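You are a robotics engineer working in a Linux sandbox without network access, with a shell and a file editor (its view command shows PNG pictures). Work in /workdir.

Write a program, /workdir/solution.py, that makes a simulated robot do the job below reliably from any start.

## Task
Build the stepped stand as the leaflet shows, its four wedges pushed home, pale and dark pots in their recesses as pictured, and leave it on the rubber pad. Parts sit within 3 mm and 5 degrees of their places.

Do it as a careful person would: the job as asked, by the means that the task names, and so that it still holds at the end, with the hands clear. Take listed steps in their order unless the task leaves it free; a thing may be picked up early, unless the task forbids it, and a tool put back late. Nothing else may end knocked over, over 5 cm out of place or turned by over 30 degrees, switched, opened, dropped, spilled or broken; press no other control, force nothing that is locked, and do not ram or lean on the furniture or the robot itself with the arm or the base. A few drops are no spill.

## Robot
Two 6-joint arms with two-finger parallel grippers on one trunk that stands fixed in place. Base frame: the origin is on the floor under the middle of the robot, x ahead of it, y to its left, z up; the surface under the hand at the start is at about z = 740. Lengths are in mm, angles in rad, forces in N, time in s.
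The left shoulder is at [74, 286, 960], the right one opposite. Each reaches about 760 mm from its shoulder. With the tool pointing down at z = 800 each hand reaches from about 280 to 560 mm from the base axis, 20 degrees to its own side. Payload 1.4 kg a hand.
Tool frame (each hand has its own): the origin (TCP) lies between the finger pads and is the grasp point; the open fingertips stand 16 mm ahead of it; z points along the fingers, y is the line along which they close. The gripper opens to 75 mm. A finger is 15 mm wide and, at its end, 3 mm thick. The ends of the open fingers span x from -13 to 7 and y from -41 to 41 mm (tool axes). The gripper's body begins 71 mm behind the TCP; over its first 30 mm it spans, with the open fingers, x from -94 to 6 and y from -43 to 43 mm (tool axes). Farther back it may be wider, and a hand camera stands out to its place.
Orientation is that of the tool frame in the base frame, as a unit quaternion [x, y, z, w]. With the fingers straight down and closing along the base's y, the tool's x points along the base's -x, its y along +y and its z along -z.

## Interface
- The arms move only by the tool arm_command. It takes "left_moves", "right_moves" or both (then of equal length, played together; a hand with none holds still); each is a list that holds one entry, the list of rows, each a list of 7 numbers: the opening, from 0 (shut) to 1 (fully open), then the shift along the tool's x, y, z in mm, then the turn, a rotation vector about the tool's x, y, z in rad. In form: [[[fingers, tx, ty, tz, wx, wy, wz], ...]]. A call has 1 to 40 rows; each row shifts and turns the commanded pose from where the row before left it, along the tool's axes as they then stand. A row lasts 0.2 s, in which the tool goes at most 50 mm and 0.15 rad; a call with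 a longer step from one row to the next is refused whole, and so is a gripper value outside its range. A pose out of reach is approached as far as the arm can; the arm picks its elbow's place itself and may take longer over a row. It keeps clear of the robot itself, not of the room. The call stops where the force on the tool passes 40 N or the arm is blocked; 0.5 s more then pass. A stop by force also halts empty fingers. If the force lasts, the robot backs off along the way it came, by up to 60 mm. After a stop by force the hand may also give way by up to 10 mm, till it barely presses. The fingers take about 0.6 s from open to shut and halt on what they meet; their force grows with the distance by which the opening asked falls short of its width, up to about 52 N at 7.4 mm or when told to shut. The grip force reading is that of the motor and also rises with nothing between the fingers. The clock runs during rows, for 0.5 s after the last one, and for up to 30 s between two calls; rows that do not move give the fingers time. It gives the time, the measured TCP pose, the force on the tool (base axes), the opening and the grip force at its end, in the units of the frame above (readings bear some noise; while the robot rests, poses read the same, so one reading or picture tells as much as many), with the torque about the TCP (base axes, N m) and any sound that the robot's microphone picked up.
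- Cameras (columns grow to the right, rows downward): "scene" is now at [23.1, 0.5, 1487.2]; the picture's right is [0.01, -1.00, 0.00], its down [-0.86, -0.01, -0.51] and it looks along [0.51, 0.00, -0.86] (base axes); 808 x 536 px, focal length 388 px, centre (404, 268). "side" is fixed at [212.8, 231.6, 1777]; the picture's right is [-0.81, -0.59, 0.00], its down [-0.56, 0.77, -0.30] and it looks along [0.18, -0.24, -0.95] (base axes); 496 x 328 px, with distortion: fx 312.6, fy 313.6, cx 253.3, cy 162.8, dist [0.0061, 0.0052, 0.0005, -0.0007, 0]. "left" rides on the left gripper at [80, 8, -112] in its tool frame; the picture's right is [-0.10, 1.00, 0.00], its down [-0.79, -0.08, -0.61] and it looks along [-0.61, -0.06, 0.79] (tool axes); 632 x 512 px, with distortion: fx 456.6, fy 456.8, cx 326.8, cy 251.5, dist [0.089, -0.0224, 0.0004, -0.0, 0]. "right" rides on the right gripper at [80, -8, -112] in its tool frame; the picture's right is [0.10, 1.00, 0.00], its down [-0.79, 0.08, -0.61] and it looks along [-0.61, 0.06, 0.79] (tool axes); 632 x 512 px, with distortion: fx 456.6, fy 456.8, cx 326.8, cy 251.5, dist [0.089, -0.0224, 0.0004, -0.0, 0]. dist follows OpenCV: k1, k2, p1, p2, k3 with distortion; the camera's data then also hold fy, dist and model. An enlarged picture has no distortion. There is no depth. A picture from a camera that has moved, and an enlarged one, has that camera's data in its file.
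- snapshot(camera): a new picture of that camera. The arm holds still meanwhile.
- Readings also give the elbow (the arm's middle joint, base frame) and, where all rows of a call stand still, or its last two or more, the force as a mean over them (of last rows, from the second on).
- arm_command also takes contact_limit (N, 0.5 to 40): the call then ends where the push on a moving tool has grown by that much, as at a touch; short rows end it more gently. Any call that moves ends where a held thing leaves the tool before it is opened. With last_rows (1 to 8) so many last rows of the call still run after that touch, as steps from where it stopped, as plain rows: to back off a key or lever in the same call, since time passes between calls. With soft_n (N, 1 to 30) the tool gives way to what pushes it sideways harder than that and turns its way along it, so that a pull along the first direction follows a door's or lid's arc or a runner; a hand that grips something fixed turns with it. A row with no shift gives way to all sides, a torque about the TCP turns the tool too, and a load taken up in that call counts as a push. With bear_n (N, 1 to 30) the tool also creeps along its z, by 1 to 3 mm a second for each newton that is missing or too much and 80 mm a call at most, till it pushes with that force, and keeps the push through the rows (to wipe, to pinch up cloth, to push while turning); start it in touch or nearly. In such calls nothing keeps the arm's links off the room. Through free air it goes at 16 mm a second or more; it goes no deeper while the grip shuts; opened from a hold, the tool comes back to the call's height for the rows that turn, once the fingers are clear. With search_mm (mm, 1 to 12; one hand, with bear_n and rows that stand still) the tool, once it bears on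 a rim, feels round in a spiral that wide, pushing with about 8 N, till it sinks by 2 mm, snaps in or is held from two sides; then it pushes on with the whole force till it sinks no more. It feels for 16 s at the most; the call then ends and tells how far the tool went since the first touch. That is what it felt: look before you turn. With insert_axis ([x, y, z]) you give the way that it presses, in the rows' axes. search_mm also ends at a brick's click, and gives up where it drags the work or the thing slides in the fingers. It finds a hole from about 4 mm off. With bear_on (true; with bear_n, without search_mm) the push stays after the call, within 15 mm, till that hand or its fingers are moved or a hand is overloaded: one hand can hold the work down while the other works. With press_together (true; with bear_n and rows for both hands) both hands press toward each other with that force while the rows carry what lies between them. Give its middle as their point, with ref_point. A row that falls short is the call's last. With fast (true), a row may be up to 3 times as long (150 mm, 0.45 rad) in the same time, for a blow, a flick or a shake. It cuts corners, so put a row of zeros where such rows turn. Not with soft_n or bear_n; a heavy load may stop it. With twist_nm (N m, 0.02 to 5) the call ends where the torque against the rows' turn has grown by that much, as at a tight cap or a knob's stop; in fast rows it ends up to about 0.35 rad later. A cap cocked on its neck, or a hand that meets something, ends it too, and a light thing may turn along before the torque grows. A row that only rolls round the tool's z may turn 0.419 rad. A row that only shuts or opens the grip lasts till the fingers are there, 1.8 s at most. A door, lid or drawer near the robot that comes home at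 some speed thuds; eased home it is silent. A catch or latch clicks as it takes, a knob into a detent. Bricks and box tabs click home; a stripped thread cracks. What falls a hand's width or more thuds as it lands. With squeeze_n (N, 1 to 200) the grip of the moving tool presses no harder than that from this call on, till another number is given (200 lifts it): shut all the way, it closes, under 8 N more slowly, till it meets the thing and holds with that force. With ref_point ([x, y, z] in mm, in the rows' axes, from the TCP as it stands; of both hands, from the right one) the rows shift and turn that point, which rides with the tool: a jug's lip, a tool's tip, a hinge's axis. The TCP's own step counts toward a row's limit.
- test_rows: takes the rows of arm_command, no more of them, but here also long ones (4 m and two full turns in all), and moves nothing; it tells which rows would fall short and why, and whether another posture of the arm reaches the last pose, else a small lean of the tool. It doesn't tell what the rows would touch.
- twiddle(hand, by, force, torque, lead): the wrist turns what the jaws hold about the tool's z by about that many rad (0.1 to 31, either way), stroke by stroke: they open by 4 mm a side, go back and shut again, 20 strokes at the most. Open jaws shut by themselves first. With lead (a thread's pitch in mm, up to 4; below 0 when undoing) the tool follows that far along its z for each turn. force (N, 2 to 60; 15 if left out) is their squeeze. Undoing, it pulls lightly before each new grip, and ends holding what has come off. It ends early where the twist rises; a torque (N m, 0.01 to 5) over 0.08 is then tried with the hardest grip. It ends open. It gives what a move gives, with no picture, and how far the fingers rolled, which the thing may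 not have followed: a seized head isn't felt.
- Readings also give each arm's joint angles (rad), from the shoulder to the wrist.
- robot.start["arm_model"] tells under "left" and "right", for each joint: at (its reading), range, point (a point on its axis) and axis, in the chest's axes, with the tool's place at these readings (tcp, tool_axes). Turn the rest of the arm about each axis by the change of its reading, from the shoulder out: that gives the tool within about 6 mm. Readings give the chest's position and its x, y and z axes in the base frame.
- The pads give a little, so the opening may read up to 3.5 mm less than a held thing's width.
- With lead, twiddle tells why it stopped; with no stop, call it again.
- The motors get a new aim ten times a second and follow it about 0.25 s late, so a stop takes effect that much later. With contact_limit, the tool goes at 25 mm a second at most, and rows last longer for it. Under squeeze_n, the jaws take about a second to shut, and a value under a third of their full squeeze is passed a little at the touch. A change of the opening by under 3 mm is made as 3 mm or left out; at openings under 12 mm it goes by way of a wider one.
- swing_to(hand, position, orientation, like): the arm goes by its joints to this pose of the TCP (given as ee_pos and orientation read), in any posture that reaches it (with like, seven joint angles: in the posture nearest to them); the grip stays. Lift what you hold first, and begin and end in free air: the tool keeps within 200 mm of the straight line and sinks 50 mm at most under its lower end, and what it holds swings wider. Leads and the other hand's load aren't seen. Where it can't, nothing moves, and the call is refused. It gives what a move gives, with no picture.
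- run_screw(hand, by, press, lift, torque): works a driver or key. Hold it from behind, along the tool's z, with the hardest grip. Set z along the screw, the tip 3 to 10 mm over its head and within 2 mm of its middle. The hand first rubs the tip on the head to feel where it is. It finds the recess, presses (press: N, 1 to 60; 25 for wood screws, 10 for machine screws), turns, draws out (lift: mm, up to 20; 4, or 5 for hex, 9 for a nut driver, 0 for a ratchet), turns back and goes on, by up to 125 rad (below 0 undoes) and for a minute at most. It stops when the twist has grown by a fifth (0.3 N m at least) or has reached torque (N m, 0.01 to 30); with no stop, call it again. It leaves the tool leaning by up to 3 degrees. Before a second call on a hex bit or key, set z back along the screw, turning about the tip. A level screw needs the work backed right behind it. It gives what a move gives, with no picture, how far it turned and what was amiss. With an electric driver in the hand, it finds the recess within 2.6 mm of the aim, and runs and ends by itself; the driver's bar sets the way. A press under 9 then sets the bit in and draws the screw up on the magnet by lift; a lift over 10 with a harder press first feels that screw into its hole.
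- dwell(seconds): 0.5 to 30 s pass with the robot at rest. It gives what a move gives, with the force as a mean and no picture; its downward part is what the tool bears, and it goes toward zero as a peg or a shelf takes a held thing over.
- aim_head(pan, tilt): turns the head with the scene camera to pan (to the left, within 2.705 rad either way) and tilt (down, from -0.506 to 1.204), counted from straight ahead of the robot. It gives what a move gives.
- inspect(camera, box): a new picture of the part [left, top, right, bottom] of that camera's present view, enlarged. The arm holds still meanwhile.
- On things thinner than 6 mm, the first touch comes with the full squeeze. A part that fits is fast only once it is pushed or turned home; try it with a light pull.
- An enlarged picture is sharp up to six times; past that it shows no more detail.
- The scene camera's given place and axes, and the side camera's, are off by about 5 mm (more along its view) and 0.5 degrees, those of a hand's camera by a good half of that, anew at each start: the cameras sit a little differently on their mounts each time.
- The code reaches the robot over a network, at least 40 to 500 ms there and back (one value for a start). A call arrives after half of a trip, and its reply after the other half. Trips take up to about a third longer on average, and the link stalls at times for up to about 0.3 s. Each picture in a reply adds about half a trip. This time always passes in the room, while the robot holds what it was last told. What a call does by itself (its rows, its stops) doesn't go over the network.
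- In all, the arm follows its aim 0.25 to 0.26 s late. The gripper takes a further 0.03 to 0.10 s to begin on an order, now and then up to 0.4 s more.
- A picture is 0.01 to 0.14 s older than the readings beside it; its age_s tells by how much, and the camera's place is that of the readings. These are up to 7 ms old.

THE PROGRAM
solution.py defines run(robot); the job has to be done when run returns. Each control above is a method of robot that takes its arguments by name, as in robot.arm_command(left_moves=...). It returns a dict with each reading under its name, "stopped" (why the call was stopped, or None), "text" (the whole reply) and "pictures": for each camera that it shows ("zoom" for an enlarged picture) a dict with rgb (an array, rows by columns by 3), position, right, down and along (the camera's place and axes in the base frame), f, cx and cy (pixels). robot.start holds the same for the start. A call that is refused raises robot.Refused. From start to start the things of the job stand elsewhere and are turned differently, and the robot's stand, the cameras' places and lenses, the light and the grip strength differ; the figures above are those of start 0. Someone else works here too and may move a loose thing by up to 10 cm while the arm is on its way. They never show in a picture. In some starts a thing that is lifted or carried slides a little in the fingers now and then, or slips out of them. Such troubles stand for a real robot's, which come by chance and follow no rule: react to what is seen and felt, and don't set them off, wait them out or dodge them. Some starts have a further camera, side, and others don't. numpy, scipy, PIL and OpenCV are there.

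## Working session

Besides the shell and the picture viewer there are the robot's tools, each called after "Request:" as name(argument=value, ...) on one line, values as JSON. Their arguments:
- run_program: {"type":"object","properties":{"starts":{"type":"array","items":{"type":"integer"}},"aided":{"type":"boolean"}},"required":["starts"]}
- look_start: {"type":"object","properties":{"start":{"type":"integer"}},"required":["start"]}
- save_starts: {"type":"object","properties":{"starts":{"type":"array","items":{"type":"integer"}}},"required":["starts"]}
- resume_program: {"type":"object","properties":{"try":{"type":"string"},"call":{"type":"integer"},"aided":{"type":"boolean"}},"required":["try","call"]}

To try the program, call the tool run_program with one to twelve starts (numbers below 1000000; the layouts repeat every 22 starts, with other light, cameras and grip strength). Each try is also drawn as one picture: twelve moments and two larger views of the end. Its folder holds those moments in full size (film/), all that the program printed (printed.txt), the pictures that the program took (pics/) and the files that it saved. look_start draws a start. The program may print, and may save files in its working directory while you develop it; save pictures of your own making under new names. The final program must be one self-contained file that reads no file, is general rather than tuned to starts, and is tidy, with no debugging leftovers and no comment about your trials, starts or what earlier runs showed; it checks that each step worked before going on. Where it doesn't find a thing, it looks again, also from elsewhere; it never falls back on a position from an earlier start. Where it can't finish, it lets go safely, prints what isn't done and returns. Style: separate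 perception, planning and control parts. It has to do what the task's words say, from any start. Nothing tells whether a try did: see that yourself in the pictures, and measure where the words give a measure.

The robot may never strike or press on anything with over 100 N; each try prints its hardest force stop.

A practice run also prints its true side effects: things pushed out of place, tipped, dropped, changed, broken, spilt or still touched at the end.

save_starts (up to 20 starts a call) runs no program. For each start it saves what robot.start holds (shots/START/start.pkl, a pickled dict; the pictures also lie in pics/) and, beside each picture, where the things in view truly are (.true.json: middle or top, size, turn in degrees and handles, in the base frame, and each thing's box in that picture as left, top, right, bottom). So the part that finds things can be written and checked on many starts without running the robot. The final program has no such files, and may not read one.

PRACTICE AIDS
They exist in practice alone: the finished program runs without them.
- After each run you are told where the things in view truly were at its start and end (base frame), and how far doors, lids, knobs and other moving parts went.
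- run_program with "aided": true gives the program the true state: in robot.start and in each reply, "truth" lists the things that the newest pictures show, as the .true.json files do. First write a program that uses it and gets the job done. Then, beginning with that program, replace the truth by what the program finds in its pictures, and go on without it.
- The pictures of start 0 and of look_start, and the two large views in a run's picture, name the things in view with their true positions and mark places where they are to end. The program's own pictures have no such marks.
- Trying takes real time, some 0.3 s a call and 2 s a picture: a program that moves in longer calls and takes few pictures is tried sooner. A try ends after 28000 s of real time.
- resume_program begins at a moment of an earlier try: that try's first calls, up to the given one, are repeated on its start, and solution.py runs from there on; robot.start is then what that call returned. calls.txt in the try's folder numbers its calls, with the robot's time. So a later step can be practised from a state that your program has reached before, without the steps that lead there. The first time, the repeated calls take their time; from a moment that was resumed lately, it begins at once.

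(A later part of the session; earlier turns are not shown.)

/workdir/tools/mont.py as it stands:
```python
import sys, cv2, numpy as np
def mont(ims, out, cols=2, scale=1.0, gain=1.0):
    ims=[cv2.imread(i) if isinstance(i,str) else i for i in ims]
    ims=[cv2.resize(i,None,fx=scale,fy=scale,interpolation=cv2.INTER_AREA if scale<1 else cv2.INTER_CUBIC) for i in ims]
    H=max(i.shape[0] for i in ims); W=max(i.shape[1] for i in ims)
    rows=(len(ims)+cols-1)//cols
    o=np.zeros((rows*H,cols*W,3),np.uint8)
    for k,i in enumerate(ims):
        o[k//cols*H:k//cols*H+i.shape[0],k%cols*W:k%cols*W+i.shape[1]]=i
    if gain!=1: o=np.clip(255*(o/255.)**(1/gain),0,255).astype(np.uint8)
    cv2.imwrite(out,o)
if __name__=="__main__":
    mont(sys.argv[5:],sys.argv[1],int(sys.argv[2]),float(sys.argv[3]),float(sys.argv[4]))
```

```bash
cd /workdir && grep -E "fit" runs/023_start6/log.txt | sed -n '5,7p;18,26p' | cut -c1-200; cat > tools/crop.py <<'E'
import sys,cv2,numpy as np
from mont import mont
# crop.py out cols x0 y0 x1 y1 scale gain files
o,c=sys.argv[1],int(sys.argv[2]); x0,y0,x1,y1=map(int,sys.argv[3:7])
mont([cv2.imread(f)[y0:y1,x0:x1] for f in sys.argv[9:]],o,c,float(sys.argv[7]),float(sys.argv[8]))
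E
cd runs/023_start6; python3 ../../tools/crop.py ../../pics/a.png 4 210 0 430 300 1.45 1.5 f007_0.jpg f008_0.jpg f009_0.jpg f012_0.jpg f022_0.jpg f023_0.jpg f024_0.jpg f025_0.jpg
```

```text
[210 321s]   fit 5 0.2s 598/0.73 | hand 51/0.73 d[0.1 0.4 0.5] [-0.   0.1  0.1]; wedge 51/0.73 d[-2.9 -0.4  1.2] [ 0.1  0.8 -0. ]
[212 329s]   fit 6 0.2s 378/0.76 | hand 50/0.66 d[ 0.  -0.8 -0.4] [ 0.1  0.1 -0. ]; wedge 50/0.66 d[ 0.7  0.1 -0.5] [ 0.1  0.2 -0.4]; stand 320/0.79 d[-0.8  0.2 -0. ] [0. 0. 0.]
[214 331s]   fit 7 0.2s 387/0.71 | hand 65/0.57 d[ 0.   0.5 -0.2] [-0.1  0.  -0. ]; wedge 65/0.57 d[ 0.8  0.  -0.6] [-0.3  0.7 -0.5]; stand 312/0.75 d[-0.1  0.   0. ] [ 0.  0. -0.]
[259 413s]   fit 18 0.2s 481/0.61 | hand 0/0.00 d[ 2.2  0.3 -1.1] [ 0.2 -0.4  0.2]; wedge 48/0.68 d[-1.   0.4 -0. ] [ 0.1 -0.2 -1.4]
[262 417s]   fit 19 0.2s 520/0.63 | hand 0/0.00 d[ 0.4 -0.4  0.5] [ 0.1 -0.4  0. ]; wedge 22/0.87 d[ 0.1 -0.1 -0.1] [ 0.  -0.6  0. ]
[270 427s]   fit 20 0.2s 482/0.55 | hand 33/0.88 d[1.  0.2 0.7] [ 0.1 -0.2  0.1]; wedge 33/0.88 d[ 2.7 -0.   0.1] [-0.4 -1.2 -0.2]
[272 436s]   fit 21 0.2s 289/0.82 | hand 38/0.90 d[0.5 2.2 1.3] [ 0.1 -0.1 -0.1]; wedge 38/0.90 d[-0.8 -0.   0.1] [0.3 1.9 0. ]; stand 144/0.73 d[1.4 0.6 0. ] [ 0.  -0.  -0.2]
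[276 440s]   fit 22 0.2s 346/0.81 | hand 36/0.83 d[-0.3 -0.1  1.8] [ 0.3 -0.2  0.1]; wedge 36/0.83 d[-1.2  0.1 -0.3] [-0.   1.1  0. ]; stand 144/0.78 d[0.1 0.1 0. ] [ 0.  -0.  -0.1]
[294 477s]   fit 23 0.1s 160/0.55 | hand 0/0.00 d[ 0.2 -2.6  0.1] [-0.3 -0.  -0.1]; wedge 49/0.38 d[0.2 0.  0.4] [-1.6  1.1 -1. ]
[297 487s]   fit 24 0.1s 375/0.78 | hand 0/0.00 d[-0.3  0.7  0.1] [-0.1  0.2  0.2]; wedge 45/0.85 d[ 0.2 -0.3  0. ] [-0.3  0.1  0.3]
[299 489s]   fit 25 0.1s 401/0.78 | hand 0/0.00 d[ 0.3 -0.3  0.1] [-0.1  0.1  0. ]; wedge 45/0.86 d[0.1 0.4 0. ] [ 0.8 -0.1  0.2]
[307 499s]   fit 26 0.1s 402/0.79 | hand 49/0.80 d[-0.4  0.5  0.4] [-0.1  0.2  0. ]; wedge 49/0.80 d[-3.1 -0.3  1.1] [ 0.1  1.5 -0. ]
```

View /workdir/pics/a.png

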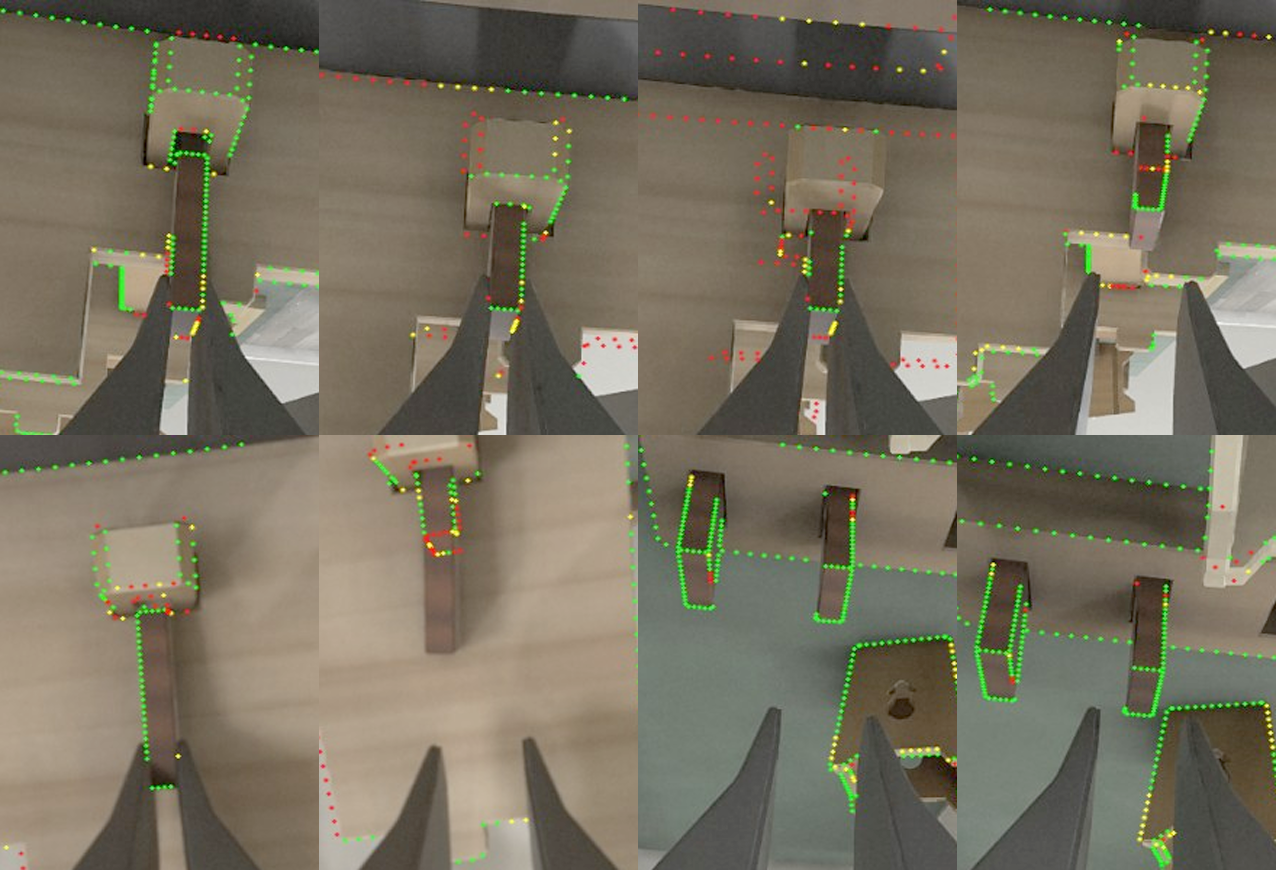

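```bash
cd /workdir && ls runs/002_start7/pics runs/003_start7/pics | head -50; cat exp/e1.py | head -40; ls runs/006_start7 runs/008_start7 | head -60
```

```text
runs/002_start7/pics:
000_left.json
000_left.png
000_right.json
000_right.png
000_scene.json
000_scene.png
000_side.json
000_side.png
001_zoom.json
001_zoom.png
002_zoom.json
002_zoom.png
003_zoom.json
003_zoom.png
004_zoom.json
004_zoom.png
005_zoom.json
005_zoom.png
006_zoom.json
006_zoom.png
007_zoom.json
007_zoom.png
008_zoom.json
008_zoom.png
009_zoom.json
009_zoom.png

runs/003_start7/pics:
000_left.json
000_left.png
000_right.json
000_right.png
000_scene.json
000_scene.png
000_side.json
000_side.png
078_left.json
078_left.png
079_zoom.json
079_zoom.png
def run(robot):
    b = Bot(robot)
    b.go("right", tool((250, -420, 1050)))
    b.go("left", tool((250, 480, 1050)))
    b.shot("scene")
    for box in ([230,175,365,265], [215,250,350,340], [330,170,465,260], [325,245,460,335], [455,160,590,250], [465,245,600,335]):
        b.shot("scene", box)
    # left hand: flat parts
    for T in (tool((420, 262, 860)), tool((520, 262, 860), 0, (15, 0)), tool((520, 160, 830), 0, (20, 0)), tool((480, 30, 860), 0, (30, 0))):
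        b.go("left", T); b.shot("left")
    b.go("left", tool((400, 100, 900), -90, (0, -20))); b.shot("left")
    b.go("left", tool((400, 30, 830), -90, (0, -35))); b.shot("left")
    b.go("left", tool((340, -60, 830), -90, (0, -35))); b.shot("left")
    b.go("left", tool((450, -40, 870), -90, (0, -40))); b.shot("left")
    b.go("left", tool((400, 100, 950), -45))
    b.go("left", tool((250, 480, 1050)))
    b.go("right", tool((400, -330, 1000)))
    for T in (tool((400, -340, 880)), tool((520, -330, 860), 0, (10, 0)), tool((520, -350, 850), 60, (10, 0))):
        b.go("right", T); b.shot("right")
    b.go("right", tool((400, -330, 1000)))
    for g in (0.66, 0.33, 0.16, 0.0):
        b.go("right", b.cmd["right"], grip=g); b.go("right", b.cmd["right"]); b.shot("right")
runs/006_start7:
calls.txt
film
film.png
log.pkl
pics
printed.txt
s000.png
s001.png
s002.png
s003.png
s004.png
s005.png
s006.png
s007.png
s008.png
s009.png
s010.png
s011.png
s012.png
s013.png
s014.png
s015.png
s016.png
s017.png
s018.png
s019.png
s020.png
s021.png
s022.png
s023.png
s024.png
s025.png
s026.png
s027.png
s028.png
s029.png
s030.png
s031.png
s032.png
s033.png
s034.png
s035.png
s036.png
s037.png
s038.png
s039.png
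s040.png
s041.png
s042.png
s043.png
s044.png
s045.png
s046.png
s047.png
s048.png
s049.png
s050.png
s051.png
s052.png
```

```bash
cd /workdir && wc -l src/*.py exp/*.py tools/* | tail -40
```

```text
    19 tools/b1.py
    26 tools/b2.py
    23 tools/b3.py
    32 tools/b4.py
    26 tools/b5.py
     5 tools/build.sh
    48 tools/bundle.py
     0 tools/cam7.pkl
     5 tools/crop.py
    26 tools/dev.py
    19 tools/fake.py
    13 tools/k1.py
     6 tools/k2.py
   267 tools/layouts.pkl
    12 tools/m1.py
    18 tools/m2.py
    12 tools/m3.py
    13 tools/mont.py
    30 tools/rect.py
    11 tools/resume.sh
    17 tools/scene.py
    19 tools/scene7.py
    18 tools/t1.py
    10 tools/t2.py
    24 tools/t3.py
    47 tools/t4.py
    13 tools/t5.py
    54 tools/t6.py
    20 tools/t7.py
   663 tools/tour.pkl
    12 tools/u1.py
    19 tools/u2.py
    20 tools/u3.py
    25 tools/u4.py
    21 tools/u5.py
     5 tools/u6.py
    15 tools/u7.py
    16 tools/v1.py
    13 tools/v2.py
  3558 total
```

```bash
cd /workdir && cat src/a_geom.py src/c_shapes.py
```

```text
import functools
import math

import cv2
import numpy as np
from scipy.linalg import block_diag
from scipy.sparse.csgraph import dijkstra
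from scipy.spatial import ConvexHull
from scipy.spatial.distance import cdist
from scipy.spatial.transform import Rotation

X, Y, Z = np.eye(3)


def unit(v):
    v = np.asarray(v, float)
    return v / np.linalg.norm(v)


def rot(v):
    """Rotation matrix of a rotation vector."""
    return cv2.Rodrigues(np.asarray(v, float))[0]


def rotvec(R):
    return Rotation.from_matrix(R[:3, :3]).as_rotvec()


def pose(p=(0, 0, 0), R=None):
    T = np.eye(4)
    T[:3, 3] = p
    if R is not None:
        T[:3, :3] = R
    return T


def inv(T):
    R = T[:3, :3].T
    return pose(-R @ T[:3, 3], R)


def apply(T, points):
    return np.asarray(points, float) @ T[:3, :3].T + T[:3, 3]


def shifted(T, d):
    """The pose moved by d in the outer frame."""
    return pose(T[:3, 3] + np.asarray(d, float), T[:3, :3])


def turned(T, w, about):
    """The pose turned by the rotation vector w about a point, both in the outer frame."""
    R = rot(w)
    return pose(about + R @ (T[:3, 3] - about), R @ T[:3, :3])


def gap(A, B):
    """Shift and turn, in the outer frame, that take pose A to pose B."""
    return B[:3, 3] - A[:3, 3], rotvec(B[:3, :3] @ A[:3, :3].T)


def between(A, B, s):
    d, w = gap(A, B)
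    return pose(A[:3, 3] + s * d, rot(s * w) @ A[:3, :3])


def yaw_of(T):
    return math.atan2(T[1, 0], T[0, 0])


def wrap(a, period=2 * math.pi):
    return (a + period / 2) % period - period / 2


# ---------------------------------------------------------------- the kit and the robot as solids

FACES = np.array([(0, 3, 2, 1), (4, 5, 6, 7), (0, 1, 5, 4), (1, 2, 6, 5), (2, 3, 7, 6), (3, 0, 4, 7)])
RIDGES = [(i, (i + 1) % 4) for i in range(4)] + [(4 + i, 4 + (i + 1) % 4) for i in range(4)] \
    + [(i, i + 4) for i in range(4)]
RED_WOOD, WOOD, GREY, DARK, GREEN = 2, 1, 0, -0.01, -1


def prism(quad, axis, low, high):
    """A four-cornered outline drawn out along an axis."""
    return np.array([np.insert(np.asarray(c, float), axis, level) for level in (low, high) for c in quad])


def block(x, y, z):
    return prism([(x[0], y[0]), (x[1], y[0]), (x[1], y[1]), (x[0], y[1])], 2, *z)


def loft(*levels):
    """Solids between rectangles (x range, y range, z) stacked along z."""
    rings = [block(x, y, (z, z))[:4] for x, y, z in levels]
    return [np.vstack(pair) for pair in zip(rings, rings[1:])]


def mirrored(solids, axis):
    flip = np.where(np.arange(3) == axis, -1.0, 1.0)
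    return list(solids) + [s * flip for s in solids]


def planes_of(solids):
    quads = solids[:, FACES]
    normals = np.cross(quads[:, :, 2] - quads[:, :, 0], quads[:, :, 3] - quads[:, :, 1])
    normals /= np.linalg.norm(normals, axis=-1, keepdims=True)
    middles = quads.mean(2)
    normals *= np.sign(((middles - solids.mean(1)[:, None]) * normals).sum(-1))[..., None]
    return normals, (normals * middles).sum(-1)


class Shape:
    """A union of convex six-sided solids."""

    def __init__(self, solids, tint=WOOD, spacing=4.0, hull=None):
        self.solids = np.array(solids, float)
        self.normals, self.offsets = planes_of(self.solids)
        self.tint, self.spacing = tint, spacing
        corners = self.solids.reshape(-1, 3)
        self.low, self.high = corners.min(0), corners.max(0)
        self.middle = (self.low + self.high) / 2
        self.corners = block(*zip(self.low, self.high))
        self.hull = hull or self

    def heft(self):
        """The weight in N, if it is of light wood, and where that acts."""
        volumes = np.array([ConvexHull(solid).volume for solid in self.solids])
        return 5e-6 * volumes.sum(), volumes @ self.solids.mean(1) / volumes.sum()

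    def distance(self, points):
        """A lower bound of the distance from the shape; below 0 inside."""
        heights = points @ self.normals.reshape(-1, 3).T - self.offsets.ravel()
        return heights.reshape(len(points), -1, 6).max(2).min(1)

    def pierce(self, origin, rays):
        """How far along each ray it first meets the shape, and the normal there."""
        slope = (rays @ self.normals.reshape(-1, 3).T).reshape(len(rays), -1, 6)
        slope = np.where(np.abs(slope) < 1e-9, 1e-9, slope)
        t = (self.offsets - self.normals @ origin) / slope
        entries = np.where(slope < 0, t, -np.inf)
        entry, leave = entries.max(2), np.where(slope > 0, t, np.inf).min(2)
        entry = np.where((entry <= leave) & (entry > 0), entry, np.inf)
        rows, solid = np.arange(len(rays)), entry.argmin(1)
        return entry[rows, solid], self.normals[solid, entries[rows, solid].argmax(1)]

    def _ridge_points(self, spacing, ends):
        points, tangents = [], []
        for solid in self.solids:
            for i, j in RIDGES:
                run = solid[j] - solid[i]
                n = max(1, round(np.linalg.norm(run) / spacing))
                s = np.linspace(0, 1, n + 1) if ends else (np.arange(n) + 0.5) / n
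                points.append(solid[i] + s[:, None] * run)
                tangents.append(np.tile(unit(run), (len(s), 1)))
        return np.vstack(points), np.vstack(tangents)

    def edges(self):
        """Points on the creases of the surface, with the creases' directions."""
        points, tangents = self._ridge_points(self.spacing, ends=False)
        u = np.cross(tangents, (0.37, 0.59, 0.72))
        u /= np.linalg.norm(u, axis=1, keepdims=True)
        v = np.cross(tangents, u)
        inside = np.mean([self.distance(points + 0.1 * (math.cos(a) * u + math.sin(a) * v)) < 1e-6
                          for a in np.linspace(0, 2 * math.pi, 24, endpoint=False)], axis=0)
        crease = np.flatnonzero((np.abs(inside - 0.5) > 0.1) & (inside < 0.9))
        _, first = np.unique(np.round(points[crease], 1), axis=0, return_index=True)
        return points[crease[first]], tangents[crease[first]]

    def outline(self):
        """Points along all ridges, for clearance tests."""
        points, _ = self._ridge_points(9.0, ends=True)
        _, first = np.unique(np.round(points / 3), axis=0, return_index=True)
        return points[first]


TABLE_Z, PAD_Z = 740.0, 744.0
BOARD_Y = 86.0
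STEP_X, STEP_Z = (-74.5, -12.5, 49.5), (58.0, 90.0, 122.0)
MORTISE_X, MORTISE_Z = (-64.5, 59.5), 28.0
POST_X, SLOT_Z = 93.0, 183.0
TENON_END = 124.0
RECESS_Y, RECESS_Z = 40.0, 6.0
NOTCH_DEPTH = 10.0
WEDGE_TAPER = 7.8


def board_shape():
    def slab(x, z):
        return block(x, (-6, 6), z)

    a, b = MORTISE_X
    low, high = MORTISE_Z - 7, MORTISE_Z + 7.3
    solids = [slab((-105.5, 105.5), (0, low)), slab((-105.5, 105.5), (high, STEP_Z[0]))]
    solids += [slab(x, (low, high)) for x in ((-105.5, a - 10.8), (a + 10.8, b - 10.8), (b + 10.8, 105.5))]
    solids += [slab((STEP_X[i] - 31, 105.5), STEP_Z[i - 1:i + 1]) for i in (1, 2)]
    for x, z in zip(STEP_X, STEP_Z):
        solids += loft(*(((x - half, x + half), (-6, 6), z + up) for half, up in ((10, 0), (10, 8), (8, 10))))
    solids += [slab((80.5, 105.5), (STEP_Z[2], SLOT_Z))]
    prong = loft(*(((half, 12.5), (-6, 6), z) for half, z in ((3.8, SLOT_Z), (3.8, 202), (5.2, 205))))
    solids += [s + (POST_X, 0, 0) for s in mirrored(prong, 0)]
    return Shape(solids)


def stretcher_shape():
    z = (-6, 6)
    end = [block((-10, 10), (80, 91), z), block((-10, 10), (108.3, 121), z),
           prism([(-10, 121), (10, 121), (7, TENON_END), (-7, TENON_END)], 2, *z)]
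    end += mirrored([block((4.2, 10), (91, 108.3), z)], 0)
    return Shape([block((-16, 16), (-80, 80), z)] + mirrored(end, 1), spacing=3.0)


def shelf_shape():
    x, z = (-29, 29), (0, 10)
    half = [block(x, (60, BOARD_Y - 6.8), z), block(x, (BOARD_Y + 6.8, 108), z), block((-20, 20), (20, 60), (0, RECESS_Z))]
    half += mirrored([block((20, 29), (20, 60), z), block((10.8, 29), (BOARD_Y - 6.8, BOARD_Y + 6.8), z)], 0)
    return Shape([block(x, (-20, 20), z)] + mirrored(half, 1))


def sign_shape():
    x, z = (-3, 3), (0, NOTCH_DEPTH)
    return Shape([block(x, (-108, 108), (NOTCH_DEPTH, 45.3)), block(x, (7 - BOARD_Y, BOARD_Y - 7), z)]
                 + mirrored([block(x, (BOARD_Y + 7, 108), z)], 1), GREEN)


def pot_shape():
    def half(z):
        return 18 + 6 * z / 55

    def panel(low, high):
        """A piece of one wall between two levels (y range, z)."""
        return loft(*(((half(z) - 4, half(z)), y, z) for y, z in (low, high)))

    rim = 50.0
    wall = panel(((-half(0), half(0)), 0), ((-half(rim), half(rim)), rim))
    wall += mirrored(panel(((half(rim) - 10, half(rim)), rim), ((half(55) - 4, half(55)), 55)), 1)
    solids = [s @ rot(Z * k * math.pi / 2).T for k in range(4) for s in wall]
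    solids.append(block((-17, 17), (-17, 17), (0, 4)))
    return Shape(solids, spacing=3.0, hull=Shape(loft(*(((-half(z), half(z)),) * 2 + (z,) for z in (0, 55)))))


BOARD, STRETCHER, SHELF, SIGN, POT = board_shape(), stretcher_shape(), shelf_shape(), sign_shape(), pot_shape()
WEDGE = Shape(loft(((-4.5, 4.5), (-3.5, 3.5), 0), ((-10, 10), (-3.5, 3.5), 40)), RED_WOOD, 1.5)
PAD = Shape([block((-125, 125), (-135, 135), (-4, 0))], GREY, spacing=5.0)
TABLE = Shape([block((-170, 520), (-450, 1200), (-40, -4))], GREEN)
RACK = Shape([block((-80, 80.5), y, (0, z)) for y, z in (((-44, 44), 5), ((-44, -32.8), 20), ((-19.2, 19.2), 20), ((32.8, 44), 20))])
WEDGE_HOLDER = Shape([block((-18, 18), (-66, 66), (0, 18))])
SIGN_HOLDER = Shape([block((-16, 16), (-50, 50), (0, 5))] + mirrored([block((3.8, 16), (-50, 50), (0, 16.7))], 0))
LEAFLET = Shape([prism([(0, 0), (3, 0), (146, 268), (143, 268)], 1, -210, 210)], GREY, spacing=8.0)


def finger_shape(side):
    levels = ((-7.2, 2.4, 16), (-9.9, 3.2, 13), (-18.2, 4.8, 4), (-24.5, 6.3, -6), (-31.3, 10, -18), (-47.3, 19.4, -40),
              (-97, 30, -59), (-97, 30, -70))
    shape = Shape(np.array(loft(*(((back, 5), (0.48, outer), z) for back, outer, z in levels))) * (1, side, 1), DARK, 1.0)
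    points, tangents = shape.edges
    shape.edges = points[points[:, 2] > -30], tangents[points[:, 2] > -30]
    return shape


def palm_shape(side):
    """The gripper's body with its motor and the camera on its stalk."""
    lens = block((-12, 12), (-12, 12), (-32, 2)) @ rot(Y * -0.655).T + (80, 8 * side, -112)
    return Shape([block((-97, 6), (-45, 45), (-92, -60)), block((-75, -13), (-31, 31), (-200, -92)),
                  block((-13, 80), (-14, 14), (-134, -118)), lens], GREY)


def link_solids(kinematics):
    """The upper arm, the forearm and the wrist link, each with its pose in the model's posture."""
    joints = [*kinematics.points[1:4], apply(kinematics.home, kinematics.wrist_in_tool)]
    widths = (((-36, 36), (-36, 36)), ((-95, 36), (-40, 36)), ((-72, 36), (-72, 32)))
    solids = []
    for a, b, (near, far) in zip(joints, joints[1:], widths):
        side, along = kinematics.axes[1], unit(b - a)
        shape = Shape(loft((near, (-42, 42), -36), (far, (-40, 40), np.linalg.norm(b - a) + 33)), GREY)
        solids.append((shape, pose(a, np.array([np.cross(side, along), side, along]).T)))
    return solids


FINGERS = finger_shape(1), finger_shape(-1)
```

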